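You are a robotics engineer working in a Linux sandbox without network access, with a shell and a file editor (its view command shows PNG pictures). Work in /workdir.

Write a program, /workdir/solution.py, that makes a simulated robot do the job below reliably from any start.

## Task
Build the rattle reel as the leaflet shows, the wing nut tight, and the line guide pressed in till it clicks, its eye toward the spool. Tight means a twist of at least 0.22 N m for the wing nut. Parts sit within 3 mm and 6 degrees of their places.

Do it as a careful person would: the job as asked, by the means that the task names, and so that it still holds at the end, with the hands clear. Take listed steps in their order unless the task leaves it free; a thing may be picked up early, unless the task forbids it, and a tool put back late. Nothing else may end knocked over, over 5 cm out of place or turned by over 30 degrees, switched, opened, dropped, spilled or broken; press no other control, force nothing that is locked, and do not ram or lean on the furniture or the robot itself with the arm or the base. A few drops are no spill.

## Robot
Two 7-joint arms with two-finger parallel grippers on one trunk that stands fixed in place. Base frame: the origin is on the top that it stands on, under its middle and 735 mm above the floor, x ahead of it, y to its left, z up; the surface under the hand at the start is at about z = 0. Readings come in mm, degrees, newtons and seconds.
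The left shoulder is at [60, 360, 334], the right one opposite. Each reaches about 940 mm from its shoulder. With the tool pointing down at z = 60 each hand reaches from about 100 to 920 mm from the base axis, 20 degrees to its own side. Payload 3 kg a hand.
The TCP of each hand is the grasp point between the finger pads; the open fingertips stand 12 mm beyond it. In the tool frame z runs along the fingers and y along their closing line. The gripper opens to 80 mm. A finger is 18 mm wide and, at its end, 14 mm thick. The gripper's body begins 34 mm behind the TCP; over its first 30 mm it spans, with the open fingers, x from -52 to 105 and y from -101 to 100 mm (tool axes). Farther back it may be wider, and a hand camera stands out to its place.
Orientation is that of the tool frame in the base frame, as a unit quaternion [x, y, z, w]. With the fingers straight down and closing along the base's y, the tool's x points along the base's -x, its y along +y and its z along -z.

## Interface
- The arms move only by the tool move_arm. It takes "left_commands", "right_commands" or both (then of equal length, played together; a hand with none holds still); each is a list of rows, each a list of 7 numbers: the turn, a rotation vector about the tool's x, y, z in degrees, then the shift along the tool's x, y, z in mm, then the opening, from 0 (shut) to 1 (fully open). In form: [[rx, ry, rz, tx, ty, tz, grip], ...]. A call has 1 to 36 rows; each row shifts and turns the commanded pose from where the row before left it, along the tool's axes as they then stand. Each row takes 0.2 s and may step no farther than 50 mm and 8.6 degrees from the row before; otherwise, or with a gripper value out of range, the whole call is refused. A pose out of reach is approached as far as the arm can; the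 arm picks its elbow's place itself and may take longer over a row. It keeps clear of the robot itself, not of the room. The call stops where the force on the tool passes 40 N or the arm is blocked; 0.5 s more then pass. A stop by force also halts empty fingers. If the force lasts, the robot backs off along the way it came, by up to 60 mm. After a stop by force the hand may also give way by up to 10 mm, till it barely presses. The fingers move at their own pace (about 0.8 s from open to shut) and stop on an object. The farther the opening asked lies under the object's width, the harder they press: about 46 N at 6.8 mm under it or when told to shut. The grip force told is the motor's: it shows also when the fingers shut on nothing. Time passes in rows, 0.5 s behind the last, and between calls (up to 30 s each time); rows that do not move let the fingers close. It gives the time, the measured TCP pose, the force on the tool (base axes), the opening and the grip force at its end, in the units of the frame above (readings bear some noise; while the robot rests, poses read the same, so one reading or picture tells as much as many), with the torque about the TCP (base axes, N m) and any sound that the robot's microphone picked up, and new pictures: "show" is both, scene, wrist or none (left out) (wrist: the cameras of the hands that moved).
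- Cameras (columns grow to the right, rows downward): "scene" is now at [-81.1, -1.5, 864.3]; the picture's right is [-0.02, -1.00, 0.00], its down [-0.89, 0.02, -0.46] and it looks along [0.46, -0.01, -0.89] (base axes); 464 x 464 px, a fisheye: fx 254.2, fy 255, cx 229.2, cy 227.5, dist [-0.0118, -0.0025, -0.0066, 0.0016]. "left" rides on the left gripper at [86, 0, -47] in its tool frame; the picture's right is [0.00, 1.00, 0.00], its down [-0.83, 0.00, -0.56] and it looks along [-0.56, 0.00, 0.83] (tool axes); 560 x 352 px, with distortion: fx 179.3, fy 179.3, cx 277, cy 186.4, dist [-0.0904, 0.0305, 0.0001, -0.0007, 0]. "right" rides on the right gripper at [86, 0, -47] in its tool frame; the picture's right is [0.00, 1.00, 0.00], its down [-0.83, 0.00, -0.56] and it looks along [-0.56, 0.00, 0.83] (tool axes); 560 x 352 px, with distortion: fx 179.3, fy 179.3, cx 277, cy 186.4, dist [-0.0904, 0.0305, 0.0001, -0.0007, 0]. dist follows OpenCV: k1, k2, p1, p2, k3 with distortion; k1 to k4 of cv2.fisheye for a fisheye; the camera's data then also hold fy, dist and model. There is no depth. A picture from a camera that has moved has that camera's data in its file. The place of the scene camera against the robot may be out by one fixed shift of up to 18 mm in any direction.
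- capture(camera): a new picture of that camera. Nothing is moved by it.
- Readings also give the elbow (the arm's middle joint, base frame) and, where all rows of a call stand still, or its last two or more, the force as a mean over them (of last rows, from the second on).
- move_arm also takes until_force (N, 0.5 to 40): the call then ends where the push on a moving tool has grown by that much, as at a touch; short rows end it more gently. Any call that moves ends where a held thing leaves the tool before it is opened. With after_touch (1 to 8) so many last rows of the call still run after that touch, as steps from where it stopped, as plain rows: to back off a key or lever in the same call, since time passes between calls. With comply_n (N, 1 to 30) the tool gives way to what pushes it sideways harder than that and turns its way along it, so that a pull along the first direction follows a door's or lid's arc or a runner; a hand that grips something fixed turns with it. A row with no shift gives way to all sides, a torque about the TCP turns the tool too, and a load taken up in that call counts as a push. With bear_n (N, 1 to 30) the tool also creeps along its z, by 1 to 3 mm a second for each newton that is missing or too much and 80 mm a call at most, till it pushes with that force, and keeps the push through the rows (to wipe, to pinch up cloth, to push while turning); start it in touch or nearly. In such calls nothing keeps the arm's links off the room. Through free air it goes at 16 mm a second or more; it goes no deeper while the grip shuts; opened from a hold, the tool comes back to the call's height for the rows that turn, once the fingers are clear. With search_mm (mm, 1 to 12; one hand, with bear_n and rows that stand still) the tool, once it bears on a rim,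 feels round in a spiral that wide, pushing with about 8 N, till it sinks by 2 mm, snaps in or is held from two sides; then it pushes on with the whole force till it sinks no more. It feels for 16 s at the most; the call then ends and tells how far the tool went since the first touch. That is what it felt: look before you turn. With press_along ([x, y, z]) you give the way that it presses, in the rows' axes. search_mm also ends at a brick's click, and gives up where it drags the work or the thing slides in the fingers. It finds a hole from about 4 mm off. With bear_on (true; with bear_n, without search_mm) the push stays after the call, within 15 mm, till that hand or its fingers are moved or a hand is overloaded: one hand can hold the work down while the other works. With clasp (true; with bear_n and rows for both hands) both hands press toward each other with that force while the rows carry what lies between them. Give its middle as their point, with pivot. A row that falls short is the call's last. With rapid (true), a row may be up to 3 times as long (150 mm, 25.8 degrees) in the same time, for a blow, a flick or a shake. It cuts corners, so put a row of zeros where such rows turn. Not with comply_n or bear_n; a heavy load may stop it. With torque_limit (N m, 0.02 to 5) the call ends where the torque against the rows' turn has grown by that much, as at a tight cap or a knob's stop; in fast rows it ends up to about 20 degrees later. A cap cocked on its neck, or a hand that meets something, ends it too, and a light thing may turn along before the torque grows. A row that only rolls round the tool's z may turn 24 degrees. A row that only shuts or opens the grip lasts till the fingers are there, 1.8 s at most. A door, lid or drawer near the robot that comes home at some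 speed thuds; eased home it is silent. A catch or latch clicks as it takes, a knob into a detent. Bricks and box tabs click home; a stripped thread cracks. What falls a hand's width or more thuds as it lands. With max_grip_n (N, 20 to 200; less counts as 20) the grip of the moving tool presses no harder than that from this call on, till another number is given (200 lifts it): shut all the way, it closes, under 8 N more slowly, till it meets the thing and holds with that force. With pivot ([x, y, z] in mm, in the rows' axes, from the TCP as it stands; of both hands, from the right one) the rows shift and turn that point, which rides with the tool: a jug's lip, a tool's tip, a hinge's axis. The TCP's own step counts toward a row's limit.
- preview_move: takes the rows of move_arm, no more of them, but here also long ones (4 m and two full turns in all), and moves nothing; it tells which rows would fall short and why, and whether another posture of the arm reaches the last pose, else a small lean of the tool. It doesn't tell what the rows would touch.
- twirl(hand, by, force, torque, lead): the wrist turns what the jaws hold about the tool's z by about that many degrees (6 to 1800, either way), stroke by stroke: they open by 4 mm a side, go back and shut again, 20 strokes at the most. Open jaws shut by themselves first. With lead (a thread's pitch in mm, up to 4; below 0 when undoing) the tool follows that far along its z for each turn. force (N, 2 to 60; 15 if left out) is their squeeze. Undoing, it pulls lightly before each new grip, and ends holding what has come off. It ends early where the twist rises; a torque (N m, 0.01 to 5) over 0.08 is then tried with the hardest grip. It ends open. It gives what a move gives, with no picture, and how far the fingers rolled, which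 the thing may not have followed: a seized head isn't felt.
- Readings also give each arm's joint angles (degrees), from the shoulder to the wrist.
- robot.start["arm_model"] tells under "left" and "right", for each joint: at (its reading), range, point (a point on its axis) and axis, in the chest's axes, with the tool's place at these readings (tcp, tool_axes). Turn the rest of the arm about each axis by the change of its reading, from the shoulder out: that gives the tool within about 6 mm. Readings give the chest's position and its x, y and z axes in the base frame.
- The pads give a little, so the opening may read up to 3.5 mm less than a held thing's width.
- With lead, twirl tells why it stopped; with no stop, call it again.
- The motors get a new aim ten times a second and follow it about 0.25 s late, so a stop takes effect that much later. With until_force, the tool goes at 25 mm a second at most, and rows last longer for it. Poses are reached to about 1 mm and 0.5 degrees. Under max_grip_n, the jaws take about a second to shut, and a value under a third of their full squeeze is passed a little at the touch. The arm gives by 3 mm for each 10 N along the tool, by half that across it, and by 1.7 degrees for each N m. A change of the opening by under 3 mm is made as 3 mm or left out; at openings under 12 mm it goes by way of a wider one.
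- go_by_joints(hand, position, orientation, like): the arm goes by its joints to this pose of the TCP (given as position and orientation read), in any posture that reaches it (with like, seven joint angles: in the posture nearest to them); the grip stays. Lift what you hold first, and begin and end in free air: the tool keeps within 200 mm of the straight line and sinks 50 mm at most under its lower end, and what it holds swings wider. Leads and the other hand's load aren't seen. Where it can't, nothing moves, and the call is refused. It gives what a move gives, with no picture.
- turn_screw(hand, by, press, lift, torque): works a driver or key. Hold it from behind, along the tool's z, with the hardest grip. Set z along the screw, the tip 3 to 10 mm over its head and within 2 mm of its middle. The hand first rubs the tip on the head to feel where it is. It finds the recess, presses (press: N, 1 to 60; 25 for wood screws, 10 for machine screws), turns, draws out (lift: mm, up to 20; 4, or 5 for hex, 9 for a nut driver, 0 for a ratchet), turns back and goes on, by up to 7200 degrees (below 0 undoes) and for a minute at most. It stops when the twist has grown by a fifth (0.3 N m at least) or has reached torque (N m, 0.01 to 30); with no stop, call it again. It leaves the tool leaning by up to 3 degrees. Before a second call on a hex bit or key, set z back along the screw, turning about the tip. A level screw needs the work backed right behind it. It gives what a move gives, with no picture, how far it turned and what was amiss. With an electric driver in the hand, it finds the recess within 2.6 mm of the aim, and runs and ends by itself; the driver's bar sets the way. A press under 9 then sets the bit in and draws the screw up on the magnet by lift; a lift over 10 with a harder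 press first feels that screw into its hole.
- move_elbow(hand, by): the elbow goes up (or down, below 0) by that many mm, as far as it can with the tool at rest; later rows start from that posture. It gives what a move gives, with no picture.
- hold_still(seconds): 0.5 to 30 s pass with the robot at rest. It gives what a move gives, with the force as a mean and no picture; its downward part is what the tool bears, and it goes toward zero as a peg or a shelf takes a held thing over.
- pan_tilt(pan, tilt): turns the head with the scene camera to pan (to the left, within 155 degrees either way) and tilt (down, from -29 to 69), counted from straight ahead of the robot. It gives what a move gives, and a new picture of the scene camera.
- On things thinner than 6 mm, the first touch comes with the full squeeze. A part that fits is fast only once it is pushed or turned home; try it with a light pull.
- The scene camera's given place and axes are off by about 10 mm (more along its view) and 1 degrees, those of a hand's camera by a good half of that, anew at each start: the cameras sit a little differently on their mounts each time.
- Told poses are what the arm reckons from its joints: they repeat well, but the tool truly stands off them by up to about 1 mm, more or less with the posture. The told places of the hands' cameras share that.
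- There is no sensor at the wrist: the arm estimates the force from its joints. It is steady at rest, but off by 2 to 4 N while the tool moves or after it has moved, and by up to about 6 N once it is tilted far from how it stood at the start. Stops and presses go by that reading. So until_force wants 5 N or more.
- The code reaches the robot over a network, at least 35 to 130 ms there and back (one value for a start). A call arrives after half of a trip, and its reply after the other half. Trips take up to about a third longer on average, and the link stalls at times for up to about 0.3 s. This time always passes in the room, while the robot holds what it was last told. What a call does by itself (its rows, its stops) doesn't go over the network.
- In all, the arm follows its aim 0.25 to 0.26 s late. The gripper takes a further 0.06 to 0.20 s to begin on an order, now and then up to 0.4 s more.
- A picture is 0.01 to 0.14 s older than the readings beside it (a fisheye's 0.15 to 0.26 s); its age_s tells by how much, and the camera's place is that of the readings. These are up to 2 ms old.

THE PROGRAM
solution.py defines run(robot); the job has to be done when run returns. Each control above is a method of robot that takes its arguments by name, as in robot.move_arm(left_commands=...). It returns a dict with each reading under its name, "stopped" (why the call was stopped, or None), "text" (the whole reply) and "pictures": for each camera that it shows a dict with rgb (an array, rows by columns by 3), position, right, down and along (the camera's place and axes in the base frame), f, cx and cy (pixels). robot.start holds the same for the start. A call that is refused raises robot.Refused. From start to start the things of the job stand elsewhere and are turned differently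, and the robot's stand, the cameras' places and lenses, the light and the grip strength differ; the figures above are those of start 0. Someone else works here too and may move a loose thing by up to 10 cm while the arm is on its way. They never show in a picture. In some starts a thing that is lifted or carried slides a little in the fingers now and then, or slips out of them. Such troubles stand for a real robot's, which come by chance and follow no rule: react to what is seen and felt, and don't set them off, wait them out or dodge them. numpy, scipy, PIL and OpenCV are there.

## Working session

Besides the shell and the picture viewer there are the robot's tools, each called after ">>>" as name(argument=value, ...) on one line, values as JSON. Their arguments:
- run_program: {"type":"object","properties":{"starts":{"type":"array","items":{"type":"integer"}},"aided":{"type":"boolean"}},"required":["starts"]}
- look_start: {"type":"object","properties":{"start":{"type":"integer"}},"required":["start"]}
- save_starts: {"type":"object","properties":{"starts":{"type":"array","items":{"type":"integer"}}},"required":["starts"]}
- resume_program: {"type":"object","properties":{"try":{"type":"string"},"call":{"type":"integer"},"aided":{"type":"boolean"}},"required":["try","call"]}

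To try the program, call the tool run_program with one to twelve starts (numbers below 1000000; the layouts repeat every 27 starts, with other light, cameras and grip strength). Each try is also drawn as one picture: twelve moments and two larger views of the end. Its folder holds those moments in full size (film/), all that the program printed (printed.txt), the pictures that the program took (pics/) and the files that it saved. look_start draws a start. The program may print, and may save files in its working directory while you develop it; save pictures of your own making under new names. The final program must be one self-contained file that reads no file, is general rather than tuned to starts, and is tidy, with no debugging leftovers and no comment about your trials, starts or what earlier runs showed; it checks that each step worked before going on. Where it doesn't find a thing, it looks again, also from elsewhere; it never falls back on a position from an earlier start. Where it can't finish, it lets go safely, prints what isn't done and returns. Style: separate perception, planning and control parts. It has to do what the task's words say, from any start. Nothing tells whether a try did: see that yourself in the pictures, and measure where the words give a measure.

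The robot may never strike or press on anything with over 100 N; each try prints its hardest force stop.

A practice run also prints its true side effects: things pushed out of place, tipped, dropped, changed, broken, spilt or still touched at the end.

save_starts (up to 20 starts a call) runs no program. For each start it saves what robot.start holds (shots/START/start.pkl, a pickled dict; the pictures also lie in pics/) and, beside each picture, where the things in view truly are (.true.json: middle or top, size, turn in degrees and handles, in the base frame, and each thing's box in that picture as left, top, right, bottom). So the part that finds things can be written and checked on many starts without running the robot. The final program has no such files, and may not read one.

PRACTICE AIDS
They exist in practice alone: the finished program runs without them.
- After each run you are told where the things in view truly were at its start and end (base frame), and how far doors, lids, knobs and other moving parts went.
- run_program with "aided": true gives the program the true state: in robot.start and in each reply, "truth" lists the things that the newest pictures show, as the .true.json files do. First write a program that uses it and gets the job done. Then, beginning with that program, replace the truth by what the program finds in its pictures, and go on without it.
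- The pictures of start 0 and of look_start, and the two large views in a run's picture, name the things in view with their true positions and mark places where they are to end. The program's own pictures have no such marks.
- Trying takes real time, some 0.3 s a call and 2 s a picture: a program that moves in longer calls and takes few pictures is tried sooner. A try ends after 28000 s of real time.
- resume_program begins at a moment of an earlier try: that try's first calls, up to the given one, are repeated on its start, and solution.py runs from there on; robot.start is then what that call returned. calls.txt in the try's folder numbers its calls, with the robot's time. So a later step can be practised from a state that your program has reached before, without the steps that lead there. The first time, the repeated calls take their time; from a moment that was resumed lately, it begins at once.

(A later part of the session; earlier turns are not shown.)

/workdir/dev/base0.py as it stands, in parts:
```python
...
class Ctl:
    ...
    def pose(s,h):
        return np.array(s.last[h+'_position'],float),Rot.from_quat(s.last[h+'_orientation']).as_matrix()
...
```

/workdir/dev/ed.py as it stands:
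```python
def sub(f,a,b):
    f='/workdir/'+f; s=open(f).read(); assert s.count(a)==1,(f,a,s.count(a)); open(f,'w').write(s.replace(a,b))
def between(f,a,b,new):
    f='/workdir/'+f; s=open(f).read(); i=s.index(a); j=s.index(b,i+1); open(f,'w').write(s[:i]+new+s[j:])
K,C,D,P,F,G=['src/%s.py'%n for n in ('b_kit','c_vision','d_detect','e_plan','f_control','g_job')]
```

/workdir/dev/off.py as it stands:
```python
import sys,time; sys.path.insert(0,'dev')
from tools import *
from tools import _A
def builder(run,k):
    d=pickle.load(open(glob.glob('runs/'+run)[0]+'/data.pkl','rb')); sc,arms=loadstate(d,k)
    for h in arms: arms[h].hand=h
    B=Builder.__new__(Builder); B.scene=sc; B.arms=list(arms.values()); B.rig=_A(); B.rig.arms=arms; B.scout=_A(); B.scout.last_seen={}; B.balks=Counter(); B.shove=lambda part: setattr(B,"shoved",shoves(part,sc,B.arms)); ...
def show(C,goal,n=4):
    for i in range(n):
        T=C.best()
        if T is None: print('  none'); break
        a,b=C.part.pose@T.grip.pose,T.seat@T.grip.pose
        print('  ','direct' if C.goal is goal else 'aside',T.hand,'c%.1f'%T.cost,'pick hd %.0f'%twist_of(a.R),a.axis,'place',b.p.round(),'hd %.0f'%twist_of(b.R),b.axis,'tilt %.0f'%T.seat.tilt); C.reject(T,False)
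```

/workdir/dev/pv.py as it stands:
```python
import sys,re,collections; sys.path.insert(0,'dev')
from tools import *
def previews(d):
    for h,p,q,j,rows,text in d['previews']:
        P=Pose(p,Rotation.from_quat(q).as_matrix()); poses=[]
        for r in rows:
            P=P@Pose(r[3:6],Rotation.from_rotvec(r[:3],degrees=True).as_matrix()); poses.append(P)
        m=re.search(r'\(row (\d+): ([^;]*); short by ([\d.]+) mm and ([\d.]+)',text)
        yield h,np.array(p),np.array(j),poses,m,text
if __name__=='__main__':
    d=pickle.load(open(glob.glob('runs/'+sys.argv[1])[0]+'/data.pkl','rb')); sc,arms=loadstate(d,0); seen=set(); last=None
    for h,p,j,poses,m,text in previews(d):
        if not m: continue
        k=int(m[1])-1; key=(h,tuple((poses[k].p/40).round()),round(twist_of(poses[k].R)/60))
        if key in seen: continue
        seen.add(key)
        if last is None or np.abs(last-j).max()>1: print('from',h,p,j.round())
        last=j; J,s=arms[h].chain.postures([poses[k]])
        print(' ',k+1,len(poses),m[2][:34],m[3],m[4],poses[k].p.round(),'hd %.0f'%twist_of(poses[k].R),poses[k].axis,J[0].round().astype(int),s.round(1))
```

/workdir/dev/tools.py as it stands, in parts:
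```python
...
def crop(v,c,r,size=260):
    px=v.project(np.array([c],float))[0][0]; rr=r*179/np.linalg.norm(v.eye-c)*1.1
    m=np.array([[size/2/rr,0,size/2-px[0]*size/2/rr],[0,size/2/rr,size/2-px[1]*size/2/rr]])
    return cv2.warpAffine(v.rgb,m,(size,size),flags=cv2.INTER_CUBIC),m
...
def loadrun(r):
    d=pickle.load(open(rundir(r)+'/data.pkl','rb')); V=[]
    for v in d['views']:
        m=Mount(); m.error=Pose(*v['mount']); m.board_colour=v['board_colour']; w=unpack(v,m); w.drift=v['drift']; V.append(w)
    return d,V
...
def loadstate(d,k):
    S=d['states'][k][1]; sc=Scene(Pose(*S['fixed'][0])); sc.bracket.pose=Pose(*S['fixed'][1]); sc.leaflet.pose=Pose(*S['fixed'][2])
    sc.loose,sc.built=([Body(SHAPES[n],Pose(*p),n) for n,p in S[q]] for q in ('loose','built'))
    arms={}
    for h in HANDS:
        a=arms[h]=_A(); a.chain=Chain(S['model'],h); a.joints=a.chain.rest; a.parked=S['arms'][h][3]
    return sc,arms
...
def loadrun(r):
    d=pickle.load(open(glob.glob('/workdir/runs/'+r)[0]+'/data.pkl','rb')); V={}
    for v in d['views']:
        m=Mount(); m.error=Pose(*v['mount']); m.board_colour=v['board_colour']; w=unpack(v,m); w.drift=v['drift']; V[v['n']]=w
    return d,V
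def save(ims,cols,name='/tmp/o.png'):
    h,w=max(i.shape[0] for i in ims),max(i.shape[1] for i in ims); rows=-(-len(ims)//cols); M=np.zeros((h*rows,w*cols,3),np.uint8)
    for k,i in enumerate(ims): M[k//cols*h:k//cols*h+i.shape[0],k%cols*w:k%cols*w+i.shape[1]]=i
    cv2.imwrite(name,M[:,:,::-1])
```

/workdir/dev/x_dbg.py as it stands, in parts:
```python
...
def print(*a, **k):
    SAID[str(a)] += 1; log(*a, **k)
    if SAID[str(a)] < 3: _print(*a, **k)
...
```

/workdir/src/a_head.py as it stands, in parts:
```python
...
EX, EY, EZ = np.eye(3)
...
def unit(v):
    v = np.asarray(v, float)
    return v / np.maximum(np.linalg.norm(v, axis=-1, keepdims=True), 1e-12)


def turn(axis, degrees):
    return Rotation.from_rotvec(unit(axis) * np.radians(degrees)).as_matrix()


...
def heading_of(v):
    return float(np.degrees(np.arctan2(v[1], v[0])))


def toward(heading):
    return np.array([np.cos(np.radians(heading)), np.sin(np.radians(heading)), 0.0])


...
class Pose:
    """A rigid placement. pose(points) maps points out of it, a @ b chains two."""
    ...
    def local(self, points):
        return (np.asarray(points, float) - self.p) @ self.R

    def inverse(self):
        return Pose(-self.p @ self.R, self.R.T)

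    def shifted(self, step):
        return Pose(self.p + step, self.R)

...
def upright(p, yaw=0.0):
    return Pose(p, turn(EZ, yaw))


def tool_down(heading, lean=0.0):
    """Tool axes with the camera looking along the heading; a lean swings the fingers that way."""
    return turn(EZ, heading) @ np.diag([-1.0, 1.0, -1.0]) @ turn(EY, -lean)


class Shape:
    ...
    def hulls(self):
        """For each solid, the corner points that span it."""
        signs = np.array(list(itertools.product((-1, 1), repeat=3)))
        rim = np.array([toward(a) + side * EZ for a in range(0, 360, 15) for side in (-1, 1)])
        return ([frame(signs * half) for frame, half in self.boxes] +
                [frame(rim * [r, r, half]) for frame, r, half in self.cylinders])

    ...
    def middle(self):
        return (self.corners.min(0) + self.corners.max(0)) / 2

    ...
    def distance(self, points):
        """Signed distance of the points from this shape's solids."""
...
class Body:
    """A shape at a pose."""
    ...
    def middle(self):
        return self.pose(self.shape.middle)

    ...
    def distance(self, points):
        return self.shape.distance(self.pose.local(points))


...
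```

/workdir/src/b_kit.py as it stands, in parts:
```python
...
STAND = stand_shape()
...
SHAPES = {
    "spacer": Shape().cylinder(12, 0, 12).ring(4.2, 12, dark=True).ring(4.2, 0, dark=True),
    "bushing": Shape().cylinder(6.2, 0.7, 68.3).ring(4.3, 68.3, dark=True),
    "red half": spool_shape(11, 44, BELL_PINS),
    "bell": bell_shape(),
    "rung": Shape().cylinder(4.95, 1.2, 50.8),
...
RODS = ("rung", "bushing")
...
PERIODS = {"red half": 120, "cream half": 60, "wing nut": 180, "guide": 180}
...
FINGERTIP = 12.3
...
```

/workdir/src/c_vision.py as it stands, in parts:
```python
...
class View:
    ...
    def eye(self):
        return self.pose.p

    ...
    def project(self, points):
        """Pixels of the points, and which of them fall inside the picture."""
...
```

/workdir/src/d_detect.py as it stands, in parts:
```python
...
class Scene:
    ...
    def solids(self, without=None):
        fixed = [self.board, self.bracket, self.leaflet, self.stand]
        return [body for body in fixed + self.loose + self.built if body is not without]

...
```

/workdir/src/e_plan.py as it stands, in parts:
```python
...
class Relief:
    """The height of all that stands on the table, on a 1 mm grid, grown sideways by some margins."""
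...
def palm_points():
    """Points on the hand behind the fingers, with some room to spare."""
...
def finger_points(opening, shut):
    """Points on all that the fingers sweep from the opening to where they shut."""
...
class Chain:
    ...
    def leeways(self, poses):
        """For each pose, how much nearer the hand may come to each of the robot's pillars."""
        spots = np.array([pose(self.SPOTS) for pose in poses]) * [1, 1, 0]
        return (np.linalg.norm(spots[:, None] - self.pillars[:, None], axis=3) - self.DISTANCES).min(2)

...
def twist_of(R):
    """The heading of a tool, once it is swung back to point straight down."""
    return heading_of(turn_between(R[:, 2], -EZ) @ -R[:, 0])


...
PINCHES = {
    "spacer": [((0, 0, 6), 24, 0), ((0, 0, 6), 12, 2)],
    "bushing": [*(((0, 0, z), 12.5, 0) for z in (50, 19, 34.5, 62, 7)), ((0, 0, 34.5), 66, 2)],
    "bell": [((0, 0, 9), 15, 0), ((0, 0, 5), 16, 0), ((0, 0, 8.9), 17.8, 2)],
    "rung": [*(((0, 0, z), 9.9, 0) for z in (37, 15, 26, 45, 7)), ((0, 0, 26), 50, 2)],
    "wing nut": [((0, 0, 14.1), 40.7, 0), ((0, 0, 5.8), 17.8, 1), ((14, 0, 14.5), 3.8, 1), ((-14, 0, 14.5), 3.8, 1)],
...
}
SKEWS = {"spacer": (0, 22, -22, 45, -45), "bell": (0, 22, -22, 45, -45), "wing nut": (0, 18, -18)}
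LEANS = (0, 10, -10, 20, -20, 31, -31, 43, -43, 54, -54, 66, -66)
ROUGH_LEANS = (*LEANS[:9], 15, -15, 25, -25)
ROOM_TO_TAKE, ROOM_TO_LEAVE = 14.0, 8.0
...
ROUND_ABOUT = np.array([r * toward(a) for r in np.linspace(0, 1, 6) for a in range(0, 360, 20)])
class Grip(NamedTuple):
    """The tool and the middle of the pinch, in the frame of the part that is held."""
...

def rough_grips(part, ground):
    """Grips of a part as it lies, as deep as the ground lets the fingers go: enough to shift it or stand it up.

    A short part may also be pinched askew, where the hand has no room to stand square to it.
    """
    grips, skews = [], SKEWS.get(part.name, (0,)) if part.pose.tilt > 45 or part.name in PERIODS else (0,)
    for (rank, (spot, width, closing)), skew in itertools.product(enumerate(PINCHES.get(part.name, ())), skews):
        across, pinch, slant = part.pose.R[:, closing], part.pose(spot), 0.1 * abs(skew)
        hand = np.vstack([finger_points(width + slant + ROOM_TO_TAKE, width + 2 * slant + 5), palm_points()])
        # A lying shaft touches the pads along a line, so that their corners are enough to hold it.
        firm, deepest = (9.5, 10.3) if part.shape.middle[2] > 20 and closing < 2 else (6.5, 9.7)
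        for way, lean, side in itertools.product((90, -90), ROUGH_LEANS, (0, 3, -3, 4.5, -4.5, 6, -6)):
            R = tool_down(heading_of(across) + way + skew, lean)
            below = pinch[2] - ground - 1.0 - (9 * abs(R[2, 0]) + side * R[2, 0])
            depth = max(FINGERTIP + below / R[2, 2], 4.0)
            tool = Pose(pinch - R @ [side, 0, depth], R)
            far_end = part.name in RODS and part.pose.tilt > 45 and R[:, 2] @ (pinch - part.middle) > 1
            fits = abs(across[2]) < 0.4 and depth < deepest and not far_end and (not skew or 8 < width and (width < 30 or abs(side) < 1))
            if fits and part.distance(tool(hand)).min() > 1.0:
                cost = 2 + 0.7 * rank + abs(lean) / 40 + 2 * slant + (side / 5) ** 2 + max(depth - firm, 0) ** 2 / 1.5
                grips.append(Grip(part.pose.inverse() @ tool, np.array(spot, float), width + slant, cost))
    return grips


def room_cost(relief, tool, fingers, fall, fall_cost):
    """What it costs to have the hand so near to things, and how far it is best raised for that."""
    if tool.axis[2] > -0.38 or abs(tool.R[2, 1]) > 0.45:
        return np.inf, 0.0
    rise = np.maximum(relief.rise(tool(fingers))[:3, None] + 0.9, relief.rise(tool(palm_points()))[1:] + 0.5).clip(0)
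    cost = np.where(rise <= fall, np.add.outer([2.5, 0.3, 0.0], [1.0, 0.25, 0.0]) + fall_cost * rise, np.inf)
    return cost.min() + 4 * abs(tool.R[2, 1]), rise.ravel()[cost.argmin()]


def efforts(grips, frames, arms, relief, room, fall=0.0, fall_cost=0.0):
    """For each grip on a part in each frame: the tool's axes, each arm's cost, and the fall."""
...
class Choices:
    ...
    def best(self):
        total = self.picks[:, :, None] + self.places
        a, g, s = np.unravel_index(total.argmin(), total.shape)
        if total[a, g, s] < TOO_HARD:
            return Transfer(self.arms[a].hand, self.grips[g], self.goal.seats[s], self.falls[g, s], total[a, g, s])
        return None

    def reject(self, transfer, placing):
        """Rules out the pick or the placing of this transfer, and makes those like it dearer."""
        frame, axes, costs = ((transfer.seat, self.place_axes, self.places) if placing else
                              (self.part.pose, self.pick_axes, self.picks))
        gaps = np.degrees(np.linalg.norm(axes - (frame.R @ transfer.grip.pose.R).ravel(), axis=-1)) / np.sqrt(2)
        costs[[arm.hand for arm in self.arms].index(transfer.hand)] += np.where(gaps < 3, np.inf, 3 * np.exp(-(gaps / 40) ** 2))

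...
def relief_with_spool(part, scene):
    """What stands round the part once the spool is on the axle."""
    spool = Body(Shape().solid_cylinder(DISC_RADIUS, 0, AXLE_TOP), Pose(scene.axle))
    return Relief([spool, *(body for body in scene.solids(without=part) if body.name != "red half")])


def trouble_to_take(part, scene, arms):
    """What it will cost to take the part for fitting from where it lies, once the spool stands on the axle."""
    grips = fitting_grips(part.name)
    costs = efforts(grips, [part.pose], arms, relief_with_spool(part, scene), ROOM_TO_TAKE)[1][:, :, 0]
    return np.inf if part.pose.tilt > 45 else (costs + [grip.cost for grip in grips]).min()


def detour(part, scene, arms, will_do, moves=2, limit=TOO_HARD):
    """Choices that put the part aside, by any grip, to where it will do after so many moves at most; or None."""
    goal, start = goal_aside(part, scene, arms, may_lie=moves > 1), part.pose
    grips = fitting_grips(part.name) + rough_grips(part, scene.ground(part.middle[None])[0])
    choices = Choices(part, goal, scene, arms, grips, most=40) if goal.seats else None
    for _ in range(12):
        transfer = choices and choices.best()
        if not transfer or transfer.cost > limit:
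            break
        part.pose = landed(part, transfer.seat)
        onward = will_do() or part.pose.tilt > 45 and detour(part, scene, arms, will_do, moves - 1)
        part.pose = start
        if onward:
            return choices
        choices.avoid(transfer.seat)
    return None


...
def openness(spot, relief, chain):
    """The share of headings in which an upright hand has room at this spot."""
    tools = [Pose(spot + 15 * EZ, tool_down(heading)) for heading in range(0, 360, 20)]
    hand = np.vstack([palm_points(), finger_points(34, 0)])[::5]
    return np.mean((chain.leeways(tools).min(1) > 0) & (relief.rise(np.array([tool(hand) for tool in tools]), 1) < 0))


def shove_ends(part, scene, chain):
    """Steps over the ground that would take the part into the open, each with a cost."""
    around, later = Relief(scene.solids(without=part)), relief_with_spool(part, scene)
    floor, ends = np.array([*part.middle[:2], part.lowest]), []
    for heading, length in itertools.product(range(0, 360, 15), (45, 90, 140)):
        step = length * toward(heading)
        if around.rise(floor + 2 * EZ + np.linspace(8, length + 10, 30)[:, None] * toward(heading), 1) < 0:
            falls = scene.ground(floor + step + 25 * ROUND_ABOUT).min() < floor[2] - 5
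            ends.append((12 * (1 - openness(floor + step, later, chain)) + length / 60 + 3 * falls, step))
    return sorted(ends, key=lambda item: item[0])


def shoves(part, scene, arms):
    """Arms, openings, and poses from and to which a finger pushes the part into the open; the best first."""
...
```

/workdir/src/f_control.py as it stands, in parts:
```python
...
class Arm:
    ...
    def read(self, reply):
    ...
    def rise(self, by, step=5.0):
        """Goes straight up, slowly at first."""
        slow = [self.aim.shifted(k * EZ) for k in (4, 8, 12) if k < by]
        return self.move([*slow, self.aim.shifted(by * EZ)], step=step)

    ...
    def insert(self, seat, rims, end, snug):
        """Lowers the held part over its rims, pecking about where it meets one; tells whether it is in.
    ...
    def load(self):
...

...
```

```bash
cd /workdir; for s in 242 269; do echo == $s; head -24 runs/059_start$s/log.txt | cut -c1-200; done; echo == 249; sed -n 14,40p runs/059_start249/log.txt | cut -c1-220; echo == 250; sed -n 14,44p runs/059_start250/log.txt | cut -c1-220
```

```text
== 242
 search red half 7 [(np.float64(0.81), array([  77., -111.,   35.]), 0)]
 search cream half 7 [(np.float64(0.78), array([236.,  25.,  24.]), 0)]
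 search bell 7 [(np.float64(0.67), array([ 369., -452.,    9.]), 0), (np.float64(0.65), array([ 532., -424.,    9.]), 0), (np.float64(0.54), array([ 357., -314.,   21.]), 0)]
 search spacer 7 [(np.float64(0.7), array([91., 18., 12.]), 89), (np.float64(0.46), array([ 678., -104.,   12.]), 91)]
 search wing nut 7 [(np.float64(0.67), array([ 211., -308.,   11.]), 0), (np.float64(0.37), array([99.,  7., 19.]), 123)]
0 place_part spacer call 37 t 58 short 0
  SHOVE right [107.2  -8.4  28. ] [ 71.  126.8  28. ] [-0.7 -0.2 -0.7]
Trying again: no spacer lies where a hand can take it.
0 place_part spacer call 50 t 118 short 0
 search spacer 3 []
 search spacer 7 [(np.float64(0.42), array([310.,  80.,  12.]), 90), (np.float64(0.34), array([356.,  36.,  12.]), 89)]
 search spacer 2 []
 search spacer 2 []
 search spacer 3 []
 search spacer 3 []
 search spacer 3 []
 search spacer 0 []
 search spacer 3 []
 search spacer 0 []
 search spacer 2 []
 search spacer 2 []
 search spacer 0 []
 search spacer 3 []
 search spacer 3 []
== 269
 search red half 7 [(np.float64(0.82), array([  78., -110.,   34.]), 0), (np.float64(0.44), array([238.,  26.,  34.]), 0)]
 search cream half 7 [(np.float64(0.75), array([238.,  26.,  24.]), 0)]
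 search bell 7 [(np.float64(0.68), array([ 370., -450.,    9.]), 0), (np.float64(0.68), array([ 533., -423.,    9.]), 0), (np.float64(0.47), array([ 358., -313.,   21.]), 0)]
 search bell 3 [(np.float64(0.49), array([ 358., -314.,   21.]), 0)]
 search spacer 7 [(np.float64(0.68), array([93., 19., 12.]), 90), (np.float64(0.43), array([ 217., -304.,   12.]), 91)]
 search wing nut 7 [(np.float64(0.69), array([ 212., -307.,   11.]), 0), (np.float64(0.33), array([304.,  72.,   7.]), 123)]
0 place_part spacer call 49 t 95 short 0
  SHOVE right [108.6  -8.   28. ] [ 72.4 127.3  28. ] [-0.7 -0.2 -0.7]
Trying again: no spacer lies where a hand can take it.
0 place_part spacer call 62 t 144 short 0
 search spacer 3 [(np.float64(0.84), array([75., 43.,  6.]), 0)]
  SHOVE right [63.2 64.1 16.4] [31.4 95.9 16.4] [-0.4 -0.4 -0.9]
Trying again: no spacer lies where a hand can take it.
0 place_part spacer call 89 t 185 short 7
 search spacer 2 [(np.float64(0.87), array([47., 71.,  7.]), 0), (np.float64(0.42), array([-73.,   8.,  12.]), 91)]
 take r c4.2 lean 30 hd -120>150 fall 51 agr 0.73 moved [-0.1  0.   0. ] w 22.8/24
 held 0.68 end 51.1 d [-0.6 -0.  -1. ] [-0.1 -2.3  0.1] off [-0.   0.6  0.1] 
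 seen True 0.95 n106 [0.1 0.  0.4] true (array([-0.5, -0.2, -0.7]), 28.0, 180)
1 place_part bushing call 129 t 235 short 19
 take l c3.1 lean 0 hd -60>-60 fall 0 agr 0.43 moved [ 0.2 -0.3 -0. ] w 11.0/12
 held 0.84 end 0.0 d [-0.5 -0.1 -0.9] [-0.2 -0.3  0. ] off [ 0.5 -0.2 -1.3] 
 seen True 0.76 n156 [-0.1 -0.3 -0.2] true (array([-1.1,  0.1, -0.2]), -37.0, 0)
2 place_part red half call 153 t 280 short 19
 take l c2.2 lean 0 hd 128>-68 fall 8 agr 0.74 moved [ 1.4 -0.5 -0. ] w 20.9/22
== 249
 seen True 0.83 n156 [-0.4 -0.1  0. ] true (array([-0.8, -0.4, -0.3]), -68.0, 0)
2 move_away wing nut call 89 t 156 short 0
 take ASIDE tilt 0>0 l c4.3 lean -43 hd 152>-60 fall 0 agr 0.66 moved [-0.4 -0.6  0. ] w 40.0/41
2 move_away bell call 106 t 187 short 0
 no transfer
  SHOVE left [ 157.9 -248.7   23.8] [  94.2 -185.    23.8] [-0.2 -0.2 -0.9]
  STOP 144 [ 120.6 -157.6  129.4] stopped in row 10 (left hand): the arm was blocked (arm near the robot's body); the comman
 search bell 3 [(np.float64(0.7), array([ 149., -254.,    8.]), 97)]
2 move_away bell call 152 t 249 short 20
 take ASIDE tilt 97>26 l c8.2 lean 25 hd -109>0 fall 9 agr 0.73 moved [-0.7 -0.   0. ] w 14.4/15
2 place_part red half call 169 t 284 short 20
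 take l c2.1 lean 0 hd 173>-67 fall 8 agr 0.80 moved [ 0.4  0.2 -0.1] w 21.2/22
 held 0.67 end 8.8 d [-0.2 -0.1 -0.5] [0.1 1.1 0.1] off [ 0.8 -0.3 -0. ] 
  touch holding [ 0.3 -0.5 18.6] F [ 2.9 -1.2  1.2]
 seen True 0.61 n580 [-0.1 -0.4 -0.6] true (array([-0.4, -0.3, -0.8]), 78.0, 0)
3 place_part bell call 189 t 323 short 20
 take l c1.9 lean -19 hd -105>-135 fall 0 agr 0.55 moved [ 0.4 -1.3  0. ] w 14.0/14
 held 0.64 end 3.0 d [ 0.1  0.  -0.6] [0.1 1.6 0. ] off [ 1.  -0.1 -0.7] yaw -162.1
 seen False 0.00 n8 [ 1.1 -0.6 -0.5] true (array([-1.9,  0.3,  0. ]), 134.0, 0)
 seen False 0.34 n48 [-0.   0.5 -0.4] true (array([-1.5,  0.5,  0. ]), 134.0, 0)
 seen True 0.51 n64 [ 0.2 -0.2  0. ] true (array([-1.7,  0.4,  0. ]), 134.0, 0)
4 place_part bell call 220 t 366 short 20
 take l c2.6 lean 20 hd -136>-72 fall 7 agr 0.74 moved [-0.4 -0.2  0. ] w 13.3/14
 held 0.70 end 6.8 d [-0.2  0.1 -0.5] [ 0.  -0.6 -0. ] off [ 0.8 -0.7 -0.1] yaw -162.6
 seen True 0.53 n81 [ 0.2  0.1 -0.5] true (array([-0.5,  0.9,  0. ]), -98.0, 0)
5 place_part bell call 240 t 397 short 20
 take l c1.9 lean -19 hd -102>-13 fall 0 agr 0.54 moved [ 1.4 -0.3 -0. ] w 13.7/14
== 250
 held 0.87 end 0.0 d [-0.4 -0.1 -0.7] [0.3 0.5 0. ] off [ 0.8 -0.1 -0.4] 
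 seen True 0.71 n155 [ 0.3 -0.6  0.5] true (array([ 1.1, -0.6, -0.2]), -38.0, 0)
2 move_away wing nut call 111 t 197 short 0
 take ASIDE tilt 0>0 l c3.0 lean -20 hd -180>-30 fall 0 agr 0.67 moved [-0.7 -1.3  0. ] w 39.7/41
  STOP 123 [286.5 -63.6 103.6] stopped in row 21 (left hand): the held thing left the tool; the commanded pose is now the
Trying again: the wing nut slipped out of the fingers.
 search wing nut 3 [(np.float64(0.6), array([287., -88.,  20.]), 122)]
2 move_away wing nut call 136 t 235 short 0
  SHOVE left [281.7 -68.4  25.9] [270.1 -24.9  25.9] [ 0.  0. -1.]
 search wing nut 3 [(np.float64(0.63), array([278., -50.,  20.]), 122)]
2 move_away wing nut call 156 t 273 short 0
 take ASIDE tilt 122>123 l c13.5 lean 0 hd -41>-0 fall 1 agr 0.55 moved [-0.1 -0.   0. ] w 39.7/41
2 move_away wing nut call 173 t 308 short 0
 take ASIDE tilt 123>36 l c14.4 lean 20 hd 2>30 fall 22 agr 0.52 moved [0.3 0.5 0. ] w 39.7/41
 search wing nut 1 [(np.float64(0.81), array([ 156., -142.,   22.]), 0)]
2 move_away bell call 190 t 332 short 0
 take ASIDE tilt 97>26 r c7.2 lean 20 hd 175>180 fall 3 agr 0.71 moved [ 1.5 -1.9 -0. ] w 14.3/15
2 place_part red half call 212 t 382 short 0
 take l c3.8 lean 0 hd -146>-127 fall 10 agr 0.76 moved [-0.1  0.1  0.4] w 21.1/22
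 held 0.60 end 9.9 d [ 0.3 -0.2  0.3] [ 0.4 -0.5  3.5] off [ 0.1 -0.6 -0.8] 
 seen True 0.72 n534 [-0.6 -0.6 -1.2] true (array([-0.1, -0.3, -0.7]), -45.0, 0)
3 place_part bell call 236 t 430 short 0
 take l c1.8 lean -20 hd -150>-135 fall 0 agr 0.54 moved [ 1.9  0.3 -0. ] w 13.0/14
  STOP 248 [ 318.4 -156.8  146.3] stopped in row 5 (left hand): the held thing left the tool; the commanded pose is now the 
Trying again: the bell slipped out of the fingers.
3 place_part bell call 249 t 446 short 0
 search bell 3 [(np.float64(0.44), array([ 338., -130.,   21.]), 0)]
 search bell 3 [(np.float64(0.51), array([ 338., -130.,   21.]), 0)]
 search bell 1 []
 take l c2.0 lean -19 hd 11>-135 fall 0 agr 0.47 moved [-0.1 -0.3 -0. ] w 13.6/14
 held 0.74 end 3.0 d [-0.1  0.   0.2] [-0.   0.1 -0. ] off [ 0.4 -0.3 -1. ] yaw 74.8
```

```bash
cd /workdir; cat > /tmp/e.py <<'E'
import sys; sys.path.insert(0,'dev')
from ed import *
between(P,'def rough_grips','def room_cost','''def pinches_of(part, scene):
    """Pinches of a part as it lies, each with its cost, the ground under the fingers and a skew.

    A short part may be pinched askew, where the hand has no room to stand square to it.
    """
    ground, ledge = (scene.ground(part.middle + reach * ROUND_ABOUT).max() for reach in (0, 30))
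    pinches = [(*pinch, 0.7 * rank, ground) for rank, pinch in enumerate(PINCHES.get(part.name, ()))]
    if part.name == "spacer" and part.pose.tilt > 45 and ledge > ground:
        pinches.append((part.pose.local(part.middle + 6.5 * EZ), 12, 2, 1.5, ledge))
    skews = SKEWS.get(part.name, ()) if part.pose.tilt > 45 or part.name in PERIODS else ()
    return [(*pinch, skew) for pinch in pinches for skew in (0, *skews) if not skew or pinch[1] > 8]


def rough_grips(part, scene):
    """Grips of a part as it lies, as deep as the ground lets the fingers go: enough to shift it or stand it up."""
    grips = []
    for spot, width, closing, dearness, ground, skew in pinches_of(part, scene):
        across, pinch, slant = part.pose.R[:, closing], part.pose(spot), 0.1 * abs(skew)
        shut = np.ptp(part.pose(part.shape.corners) @ turn(EZ, skew) @ across) if skew else width
        hand = np.vstack([finger_points(width + slant + ROOM_TO_TAKE, round(min(shut, width + 12)) + 5), palm_points()])
        # A lying shaft touches the pads along a line, so that their corners are enough to hold it.
        firm, deepest = (9.5, 10.3) if part.shape.middle[2] > 20 and closing < 2 else (6.5, 9.7)
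        sides = (0,) if skew and width > 30 else (0, 3, -3, 4.5, -4.5, 6, -6)
        for way, lean, side in itertools.product((90, -90), ROUGH_LEANS, sides):
            R = tool_down(heading_of(across) + way + skew, lean)
            below = pinch[2] - ground - 1.0 - (9 * abs(R[2, 0]) + side * R[2, 0])
            depth = max(FINGERTIP + below / R[2, 2], 4.0)
            tool = Pose(pinch - R @ [side, 0, depth], R)
            far_end = part.name in RODS and part.pose.tilt > 45 and R[:, 2] @ (pinch - part.middle) > 1
            if abs(across[2]) < 0.4 and depth < deepest and not far_end and part.distance(tool(hand)).min() > 1.0:
                cost = 2 + dearness + abs(lean) / 40 + 2 * slant + (side / 5) ** 2 + max(depth - firm, 0) ** 2 / 1.5
                grips.append(Grip(part.pose.inverse() @ tool, np.array(spot, float), width + slant, cost))
    return grips


''')
sub(P,'rough_grips(part, scene.ground(part.middle[None])[0])','rough_grips(part, scene)')
sub(P,'SKEWS = {"spacer": (0, 22, -22, 45, -45), "bell": (0, 22, -22, 45, -45), "wing nut": (0, 18, -18)}','SKEWS = {"spacer": (18, -18), "bell": (22, -22, 45, -45), "wing nut": (18, -18)}')
sub(P,'''    """Steps over the ground that would take the part into the open, each with a cost."""
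    around, later = Relief(scene.solids(without=part)), relief_with_spool(part, scene)
    floor, ends = np.array([*part.middle[:2], part.lowest]), []
''','''    """Steps over the ground that would take the part into the open without setting it rolling, each with a cost."""
    around, later = Relief(scene.solids(without=part)), relief_with_spool(part, scene)
    floor, ends = np.array([*part.middle[:2], part.lowest]), []
    rolling = np.cross(part.pose.axis, EZ) * (part.name in ("spacer", *RODS))
''')
sub(P,'''            ends.append((12 * (1 - openness(floor + step, later, chain)) + length / 60 + 3 * falls, step))
''','''            cost = 12 * (1 - openness(floor + step, later, chain)) + 18 * abs(rolling @ toward(heading))
            ends.append((cost + length / 60 + 3 * falls, step))
''')
E
python3 /tmp/e.py; cat > dev/t.py <<'E'
from off import *
for run,k,name in (('058_start249','c106','bell'),('058_start238','c138','wing nut'),('058_start242',0,'spacer'),('059_start269',0,'spacer'),('059_start269','c62','spacer'),('059_start250','c136','wing nut')):
    B=builder(run,k); sc=B.scene
    if k=='c62': sc.loose.append(Body(SHAPES['spacer'],upright([75,43,0]),'spacer'))
    part=sorted([b for b in sc.loose if b.name==name],key=lambda b:b.middle[0])[0]
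    print(run,part.middle,part.pose.axis)
    t=time.time(); C=detour(part,sc,B.arms,lambda: trouble_to_take(part,sc,B.arms)<26); print(' detour %.1fs'%(time.time()-t))
    if C:
        for i in range(4):
            T=C.best()
            if not T: break
            a=part.pose@T.grip.pose; print('   ',T.hand,'c%.1f'%T.cost,'hd %.0f lean %.0f'%(twist_of(a.R),np.degrees(np.arcsin(-a.R[2,0]))),'w',T.grip.width,'lw %.1f'%B.arms[0].chain.leeways([a]).min(),'pinch',T.grip.pose.local(T.grip.pinch),'tilt %.0f'%T.seat.tilt); C.reject(T,False)
    t=time.time(); S=shoves(part,sc,B.arms); print(' shoves',len(S),'%.1fs'%(time.time()-t))
    for arm,op,s,e in S[:3]: print('   ',arm.hand,op,s.p.round(),(e.p-s.p).round(),'hd %.0f lean %.0f'%(twist_of(s.R),np.degrees(np.arcsin(-s.R[2,0]))),'lw %.1f'%arm.chain.leeways([s,e]).min())
E
python3 -c "import sys,os;sys.path.insert(0,'dev');exec(open('dev/t.py').read())"; python3 dev/pv.py 059_start269 | head -14 | cut -c1-200;  python3 dev/pv.py 059_start249 | head -14 | cut -c1-200
```

```text
058_start249 [ 170.98 -268.06    7.45] [-0.06  0.99 -0.12]
 detour 9.2s
    left c16.7 hd -108 lean 15 w 17.2 lw 1.3 pinch [ 0.   -0.    8.08] tilt 36
    left c22.0 hd -108 lean 10 w 17.2 lw 1.7 pinch [-6.    0.    8.44] tilt 36
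    left c23.2 hd -176 lean 15 w 17.8 lw 0.9 pinch [-3.   -0.    8.87] tilt 97
    left c27.3 hd -154 lean 15 w 20.0 lw 2.4 pinch [ 0.   -0.    8.07] tilt 97
 shoves 54 3.6s
    left 0.0 [ 194. -288.   15.] [-99.  99.   0.] hd -135 lean 10 lw 3.4
    left 0.0 [ 158. -241.   15.] [  70. -121.    0.] hd -150 lean 10 lw 5.4
    left 0.0 [ 194. -288.   15.] [-64.  64.   0.] hd -135 lean 10 lw 3.4
058_start238 [ 234.38 -267.03   22.5 ] [0. 0. 1.]
 detour 2.3s
    left c6.3 hd -165 lean -0 w 42.5 lw 39.6 pinch [-0. -0.  4.] tilt 0
    left c6.9 hd 33 lean -15 w 40.7 lw 1.8 pinch [-3.  0.  4.] tilt 0
    left c9.3 hd -165 lean 15 w 42.5 lw 54.7 pinch [0. 0. 4.] tilt 0
    left c9.8 hd 15 lean -15 w 42.5 lw 7.0 pinch [-0. -0.  4.] tilt 0
 shoves 232 4.4s
    left 80.0 [ 196. -197.   27.] [  70. -121.    0.] hd 30 lean -10 lw 14.5
    left 0.0 [ 222. -229.   27.] [  36. -135.    0.] hd 165 lean -10 lw 8.8
    left 0.0 [ 215. -230.   27.] [  70. -121.    0.] hd 30 lean -10 lw 2.7
058_start242 [91.23 18.53 11.83] [-0.67  0.74  0.  ]
 detour 2.2s
 shoves 16 1.3s
    right 0.0 [107.  -8.  28.] [-36. 135.   0.] hd 15 lean -43 lw 17.0
    left 0.0 [107.  -8.  28.] [-36. 135.   0.] hd 15 lean -43 lw 17.0
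    left 0.0 [107.  -8.  28.] [-23.  87.   0.] hd 15 lean -43 lw 34.3
059_start269 [92.74 18.84 12.17] [-0.62  0.79  0.01]
 detour 1.8s
 shoves 22 1.4s
    right 0.0 [109.  -8.  28.] [-36. 135.   0.] hd 15 lean -43 lw 17.1
    left 0.0 [109.  -8.  28.] [-36. 135.   0.] hd 15 lean -43 lw 17.1
    right 80.0 [86. 48. 28.] [-45.  78.   0.] hd 30 lean -43 lw 11.6
059_start269 [75. 43.  6.] [0. 0. 1.]
 detour 1.1s
 shoves 7 1.8s
    right 80.0 [63. 64. 16.] [-32.  32.   0.] hd -135 lean 31 lw 31.0
    right 80.0 [63. 64. 16.] [-64.  64.   0.] hd -135 lean 31 lw 20.1
    right 80.0 [72. 74. 16.] [-43.  12.   0.] hd -135 lean 31 lw 29.4
059_start250 [286.89 -87.67  20.16] [-0.78  0.32 -0.53]
 detour 0.8s
 shoves 678 3.4s
    left 80.0 [282. -68.  26.] [-12.  43.   0.] hd -165 lean -0 lw 183.6
    left 80.0 [ 340. -104.   26.] [-12.  43.   0.] hd -75 lean -0 lw 178.3
    right 80.0 [ 340. -104.   26.] [-12.  43.   0.] hd 105 lean -0 lw 178.0
from right [ 56.6 153.1 129.9] [ 42.  22.  54. 135. 104.  -0.  44.]
  10 12 the arm would meet the other arm 7.0 10.0 [ 57. 153. 130.] hd 60 [-0.13 -0.22 -0.97] [ 89  18   0 125   9  50  22] [0.]
  6 12 the arm would meet the robot's bod 6.0 8.0 [ 59. 155. 143.] hd 0 [-0.11  0.34 -0.94] [ 95  11   0 144  41   7  55] [0.]
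from right [ 56.2 152.3 129.6] [ 37.  20.  51. 138. -47.  27.  66.]
  11 15 the arm would meet the robot's bod 6.0 14.0 [ 62. 165. 136.] hd -171 [ 0.44  0.27 -0.85] [ 93  14   0 136 -64  31 -40] [0.1]
  13 15 the arm would meet the robot's bod 39.0 7.0 [ 56. 153. 130.] hd -150 [ 0.5   0.29 -0.82] [ 95  13   0 137 -70  34 -54] [0.]
from right [33.5 92.1 86.4] [  12.   69.   74.  126.  -48.   70. -104.]
  4 12 the arm would meet the other arm 7.0 6.0 [ 38.  92. 141.] hd -163 [-0.19 -0.41 -0.89] [  89   14    0  128   12   63 -116] [0.]
  11 14 the arm would meet the other arm 11.0 2.0 [121.  79. 188.] hd 125 [ 0.26 -0.45 -0.86] [ 88   9   0 128 -17  71 -28] [0.]
  12 14 the arm would meet the robot's bod 55.0 5.0 [ 43.  74. 190.] hd 120 [ 0.29 -0.5  -0.82] [ 98  11   0 125 -13  77 -16] [0.]
from right [ 43.4  74.7 189.2] [-12.  26.  93. 147.  14.  40.  71.]
  7 11 the arm would meet the other arm 8.0 11.0 [ 64. 109. 144.] hd 69 [-0.14 -0.45 -0.88] [ 87  18   0 122   7  67  14] [0.]
  11 13 the arm would meet the robot's bod 58.0 7.0 [ 43.  74. 161.] hd 90 [-0.   -0.57 -0.82] [ 92  16   0 123   1  76   1] [0.8]
  12 15 the arm would meet the robot's bod 10.0 1.0 [ 84.  52. 164.] hd 87 [-0.   -0.54 -0.84] [ 87  11   0 129  -1  72   1] [0.]
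from left [284.  -60.3  94. ] [ 78.  36. -18. 106.   9.  83.  -5.]
  10 12 the arm would meet the robot's bod 13.0 0.0 [ 172. -266.   81.] hd -111 [-0.09 -0.24 -0.97] [ 80  33   0 116  23  19 -52] [1.5]
  11 12 the arm would meet the robot's bod 50.0 0.0 [ 172. -266.   14.] hd -111 [-0.09 -0.24 -0.97] [ 81  42   0 112  30  14 -58] [1.4]
  10 11 the arm would meet the robot's bod 56.0 0.0 [ 173. -267.   14.] hd -157 [-0.24 -0.1  -0.97] [  78   44    0  105   29   31 -103] [1.]
  12 15 the arm would meet the other arm 5.0 0.0 [ 173. -267.   99.] hd -157 [-0.24 -0.1  -0.97] [ 78  33   0 109  24  38 -99] [1.1]
from left [421.6 262.9 429.6] [ 15. -33.   0. 136.   0.  78.  -0.]
  13 14 the arm would meet the robot's bod 133.0 0.0 [ 228. -362.   15.] hd -150 [-0.15 -0.09 -0.98] [ 75  59   0  76  14  44 -85] [0.]
  17 18 the arm would meet the robot's bod 133.0 0.0 [ 228. -362.   15.] hd -150 [-0.15 -0.09 -0.98] [ 75  59   0  76  14  44 -85] [0.]
  13 14 the arm would meet the robot's bod 124.0 0.0 [  77. -211.   15.] hd -120 [-0.09 -0.15 -0.98] [ 90  36   0 124  24  12 -53] [1.6]
```

```bash
cd /workdir; grep -A3 'move_away bell' runs/059_start222/log.txt | cut -c1-200 | head; cat > dev/t.py <<'E'
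from off import *
from pv import previews
rows=[]; ok=[]
for f in sorted(glob.glob('runs/05[789]_*/data.pkl')):
    d=pickle.load(open(f,'rb'))
    if not d['states']: continue
    ch=loadstate(d,list(d['states'])[0])[1]['left'].chain
    for h,p,j,poses,m,text in previews(d):
        if h!='left': continue
        def spots(P): return np.linalg.norm((P(ch.SPOTS)-ch.pillars[1])[:,:2],axis=1)-ch.DISTANCES[1]
        n=len(poses) if not m else int(m[1])-1
        for P in poses[:n]:
            s=spots(P)
            if s.min()<5: ok.append((round(s.min(),1),int(s.argmin()),tuple(P.p.round().astype(int).tolist()),round(twist_of(P.R)),round(np.degrees(np.arcsin(-P.R[2,0]))),f[5:17]))
        if m and 'bod' in m[2] and n>0 and float(m[4])<2:
            a,b=poses[n-1],poses[n]; P=b.shifted(float(m[3])*unit(a.p-b.p)); s=spots(P)
            if s.min()<25 and np.abs(a.R-b.R).max()<0.05: rows.append((tuple(P.p.round().astype(int).tolist()),round(twist_of(P.R)),round(np.degrees(np.arcsin(-P.R[2,0]))),tuple(s.round().astype(int).tolist()),f[5:17]))
for r in sorted(set(rows))[:40]: print('stop',r)
for r in sorted(set(ok))[:16]: print('ok',r)
E
python3 -c "import sys,os;sys.path.insert(0,'dev');exec(open('dev/t.py').read())" | sed 's/np.float64//'
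```

```text
2 move_away bell call 123 t 213 short 0
 take ASIDE tilt 97>26 l c15.0 lean 15 hd -114>-78 fall 22 agr 0.76 moved [-0. -0.  0.] w 14.5/17
 search bell 1 []
 search bell 3 [(np.float64(0.52), array([299., -87.,  21.]), 0)]
stop ((20, -145, 181), -1, -13, (64, 151, 7, 117, 64, 104), '059_start242')
stop ((21, -144, 180), -1, -13, (64, 151, 7, 116, 64, 104), '059_start242')
stop ((22, -148, 180), -1, -13, (62, 148, 4, 113, 61, 101), '059_start242')
stop ((161, -247, 15), -150, 10, (28, 19, 58, 120, 3, 36), '059_start249')
stop ((162, -249, 15), -150, 10, (28, 20, 57, 120, 2, 36), '059_start249')
stop ((164, -271, 55), -131, 22, (50, 48, 31, 117, 0, 22), '057_start220')
stop ((164, -271, 77), -131, 22, (50, 48, 31, 117, 0, 22), '057_start220')
stop ((164, -271, 79), -131, 22, (50, 48, 31, 117, 0, 22), '057_start220')
stop ((168, -268, 99), -159, 10, (19, 9, 51, 110, -6, 27), '058_start222')
stop ((169, -268, 99), -155, 10, (20, 15, 46, 112, -6, 27), '058_start249')
stop ((169, -268, 100), -155, 10, (20, 15, 46, 112, -6, 27), '058_start249')
stop ((170, -269, 99), -109, 10, (17, 61, -6, 105, -6, 27), '058_start249')
stop ((170, -269, 100), -113, 10, (19, 58, 1, 108, -6, 28), '058_start222')
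stop ((170, -269, 100), -109, 10, (17, 61, -6, 105, -6, 27), '058_start249')
stop ((170, -268, 100), -110, 10, (18, 60, -3, 107, -6, 28), '058_start249')
stop ((170, -266, 98), -113, 10, (21, 59, 3, 110, -4, 30), '058_start222')
stop ((170, -266, 99), -113, 10, (21, 59, 3, 110, -4, 30), '058_start222')
stop ((170, -266, 100), -114, 10, (21, 59, 5, 111, -3, 30), '058_start222')
stop ((170, -266, 100), -113, 10, (21, 59, 3, 110, -4, 30), '058_start222')
stop ((170, -263, 99), -162, 10, (22, 8, 58, 113, -2, 32), '057_start232')
stop ((171, -267, 99), -136, 10, (23, 39, 30, 116, -3, 30), '057_start230')
stop ((171, -266, 94), -111, 15, (34, 65, 6, 114, 1, 31), '059_start249')
stop ((171, -266, 98), -113, 10, (21, 60, 3, 110, -4, 30), '058_start222')
stop ((171, -266, 98), -112, 10, (21, 61, 2, 110, -3, 31), '058_start222')
stop ((171, -266, 99), -112, 10, (21, 61, 2, 110, -3, 31), '058_start222')
stop ((171, -266, 99), -112, 10, (22, 61, 3, 111, -3, 31), '058_start249')
stop ((171, -266, 100), -113, 10, (21, 60, 4, 111, -3, 31), '058_start222')
stop ((171, -266, 100), -112, 10, (21, 61, 2, 110, -3, 31), '058_start222')
stop ((171, -266, 100), -112, 10, (22, 61, 3, 111, -3, 31), '058_start249')
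stop ((171, -265, 67), -113, 15, (36, 65, 10, 116, 2, 31), '059_start222')
stop ((171, -265, 92), -113, 15, (36, 65, 10, 116, 2, 31), '059_start222')
stop ((171, -265, 99), -114, 10, (22, 59, 5, 112, -3, 31), '058_start222')
stop ((171, -265, 99), -114, 10, (22, 59, 6, 112, -2, 31), '058_start249')
stop ((171, -265, 100), -114, 10, (22, 59, 6, 112, -2, 31), '058_start249')
stop ((171, -257, 84), -117, 10, (28, 60, 17, 120, 3, 37), '057_start232')
stop ((172, -267, 100), -113, 10, (21, 60, 3, 111, -3, 31), '058_start222')
stop ((172, -267, 101), -113, 10, (21, 60, 3, 111, -3, 31), '058_start222')
stop ((172, -266, 64), -111, 15, (34, 65, 6, 114, 1, 31), '059_start249')
stop ((172, -266, 85), -111, 15, (34, 65, 6, 114, 1, 31), '059_start249')
stop ((172, -266, 93), -111, 15, (34, 65, 6, 114, 1, 31), '059_start249')
ok ((-9.7), 1, (16, -163, 174), -162, 7, '059_start242')
ok ((-7.7), 1, (14, -161, 173), -163, 7, '059_start242')
ok ((-7.6), 1, (13, -161, 175), -163, 7, '059_start242')
ok ((-6.5), 4, (168, -268, 102), -159, 10, '058_start222')
ok ((-6.5), 4, (168, -268, 107), -159, 10, '058_start222')
ok ((-6.5), 4, (168, -268, 108), -159, 10, '058_start222')
ok ((-6.5), 4, (168, -268, 109), -159, 10, '058_start222')
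ok ((-6.4), 4, (170, -269, 99), -109, 10, '058_start249')
ok ((-6.4), 4, (170, -269, 117), -109, 10, '058_start249')
ok ((-6.3), 4, (169, -268, 99), -155, 10, '058_start249')
ok ((-6.2), 4, (169, -268, 110), -155, 10, '058_start249')
ok ((-5.8), 4, (170, -269, 100), -113, 10, '058_start222')
ok ((-5.8), 4, (170, -268, 99), -110, 10, '058_start249')
ok ((-4.3), 3, (234, -267, 82), 33, -10, '058_start238')
ok ((-4.3), 3, (234, -267, 102), 33, -10, '058_start238')
ok ((-4.3), 3, (234, -267, 103), 33, -10, '058_start238')
```

```bash
cd /workdir; cat > dev/t2.py <<'E'
from off import *
B=builder('058_start242',0); sc=B.scene
part=[b for b in sc.loose if b.name=='spacer'][0]
grips=rough_grips(part,sc); print(len(grips))
relief=Relief(sc.solids(part))
ax,picks,_=efforts(grips,[part.pose],B.arms,relief,ROOM_TO_TAKE)
best={}
for k,g in enumerate(grips):
    t=part.pose@g.pose; key=(round(twist_of(t.R)),round(np.degrees(np.arcsin(-t.R[2,0]))))
    rf=relief.rise(t(finger_points(g.width+14,g.width)))[0]+0.9; rp=relief.rise(t(palm_points()))[1]+0.5
    r=(-max(rf,rp),rf,rp,B.arms[0].chain.leeways([t]).min(),g.cost,g.width,picks[:,k,0])
    if key not in best or r[0]>best[key][0]: best[key]=r
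for key in sorted(best,key=lambda k:-best[k][0])[:10]:
    r=best[key]; print(key,'fing %.1f palm %.1f lw %.0f grip %.1f w %.0f'%r[1:6],r[6])
E
python3 -c "import sys,os;sys.path.insert(0,'dev');exec(open('dev/t2.py').read())"
```

```text
1350
(24, -43) fing 11.9 palm 5.8 lw 27 grip 10.9 w 14 [inf inf]
(24, -31) fing 11.9 palm 37.1 lw 4 grip 7.5 w 14 [inf inf]
(-156, 31) fing 11.9 palm 39.0 lw 40 grip 7.5 w 14 [inf inf]
(-156, 43) fing 11.9 palm 42.0 lw 52 grip 10.9 w 14 [inf inf]
(-156, 25) fing 11.9 palm 43.6 lw 35 grip 7.7 w 14 [inf inf]
(24, -25) fing 11.9 palm 44.1 lw -7 grip 7.3 w 14 [inf inf]
(-156, 20) fing 11.9 palm 47.6 lw 30 grip 7.6 w 14 [inf inf]
(24, -20) fing 11.9 palm 50.7 lw -15 grip 7.2 w 14 [inf inf]
(24, -10) fing -0.1 palm 53.8 lw -27 grip 13.3 w 14 [inf inf]
(42, -10) fing -0.1 palm 54.4 lw -8 grip 11.3 w 12 [inf inf]
```

```bash
cd /workdir; cat >> dev/t2.py <<'E'
print([ (np.round(p[0]),)+p[1:] for p in pinches_of(part,sc) if p[4]>0])
for g in grips:
    t=part.pose@g.pose; key=(round(twist_of(t.R)),round(np.degrees(np.arcsin(-t.R[2,0]))))
    if key[1]==-43 and -5<key[0]<45 and g.width<20:
        P=t(palm_points()); r=relief.rise(P[:,None],1); k=r.argmax()
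        print(key,t.p.round(1),g.pose.local(g.pinch).round(1),'%.1f'%r[k],palm_points()[k].round(),P[k].round())
E
python3 -c "import sys,os;sys.path.insert(0,'dev');exec(open('dev/t2.py').read())" | tail -22
```

```text
(-156, 43) fing 11.9 palm 42.0 lw 52 grip 10.9 w 14 [inf inf]
(-156, 25) fing 11.9 palm 43.6 lw 35 grip 7.7 w 14 [inf inf]
(24, -25) fing 11.9 palm 44.1 lw -7 grip 7.3 w 14 [inf inf]
(-156, 20) fing 11.9 palm 47.6 lw 30 grip 7.6 w 14 [inf inf]
(24, -20) fing 11.9 palm 50.7 lw -15 grip 7.2 w 14 [inf inf]
(24, -10) fing -0.1 palm 53.8 lw -27 grip 13.3 w 14 [inf inf]
(42, -10) fing -0.1 palm 54.4 lw -8 grip 11.3 w 12 [inf inf]
[(array([-0.,  6.,  6.]), 12, 2, 1.5, np.float64(11.999999999999998), 0), (array([-0.,  6.,  6.]), 12, 2, 1.5, np.float64(11.999999999999998), 18), (array([-0.,  6.,  6.]), 12, 2, 1.5, np.float64(11.999999999999998), -18)]
(42, -43) [94.2 21.2 16.1] [-0.  -0.   5.9] 6.1 [ 70.  11. -62.] [ 80.  24. 109.]
(42, -43) [97.3 24.  16.1] [ 3.  -0.   8.7] 5.3 [ 74.  11. -59.] [ 79.  23. 110.]
(42, -43) [91.6 18.9 16.8] [-3. -0.  4.] 25.5 [ 96.  17. -44.] [ 50.   5. 115.]
(42, -43) [90.8 18.1 17.8] [-4.5 -0.   4. ] 24.4 [ 96.  17. -44.] [ 49.   4. 116.]
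(42, -43) [90.  17.4 18.8] [-6.  0.  4.] 23.4 [ 96.  17. -44.] [ 49.   3. 117.]
(24, -43) [94.9 20.2 16.1] [-0.   0.   5.9] 5.3 [ 74.   6. -59.] [ 80.  20. 110.]
(24, -43) [98.6 21.8 16.1] [3.  0.  8.7] 5.3 [ 74.  11. -59.] [ 81.  26. 110.]
(24, -43) [91.7 18.7 16.8] [-3.  0.  4.] 25.5 [ 96.  17. -44.] [ 48.  18. 115.]
(24, -43) [90.7 18.3 17.8] [-4.5 -0.   4. ] 24.4 [ 96.  11. -44.] [ 49.  12. 116.]
(24, -43) [89.7 17.8 18.8] [-6.  0.  4.] 23.4 [ 96.  11. -44.] [ 48.  12. 117.]
(42, -43) [93.5 20.5 28.1] [-4.5  0.   9.2] -5.9 [ 70.  11. -62.] [ 79.  23. 121.]
(42, -43) [91.9 19.2 28.1] [-6.  -0.   7.8] -5.9 [ 70.  11. -62.] [ 78.  22. 121.]
(24, -43) [94.  19.7 28.1] [-4.5  0.   9.2] -5.9 [ 70.  11. -62.] [ 81.  27. 121.]
(24, -43) [92.1 18.9 28.1] [-6.   0.   7.8] 14.1 [ 96.  17. -44.] [ 48.  18. 126.]
```

```bash
cd /workdir; cat > dev/t.py <<'E'
from off import *
for run in ('058_start242','059_start269'):
    d,V=loadrun(run); ns=[n for n in sorted(V) if 36<n<130 and np.linalg.norm(V[n].eye[:2]-[70,0])<170][:9]
    if run.startswith('059'): 
        ims=[]
        for n in ns[:6]:
            v=V[n]; im,m=crop(v,np.array([70,0,100.]),60,370)
            for hull in STAND.hulls[:1]:
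                pts=np.vstack([np.linspace(a,b,25) for (i,a),(k,b) in itertools.combinations(enumerate(hull),2) if i^k in (1,2,4)])
                px,ok=v.project(pts)
                for q in px[ok]@m[:,:2].T+m[:,2]: cv2.circle(im,(int(q[0]),int(q[1])),1,(0,255,0),-1)
            ims.append(np.clip((im/255.)**0.6*255,0,255).astype(np.uint8)); print(n,v.eye.round())
        save(ims,3)
E
python3 -c "import sys,os;sys.path.insert(0,'dev');exec(open('dev/t.py').read())"
```

```text
58 [ 79. -16. 179.]
75 [ 12.  74. 158.]
81 [135. 109. 159.]
85 [130. 132.  71.]
97 [ 87. 154. 159.]
101 [ -0.  75. 274.]
```

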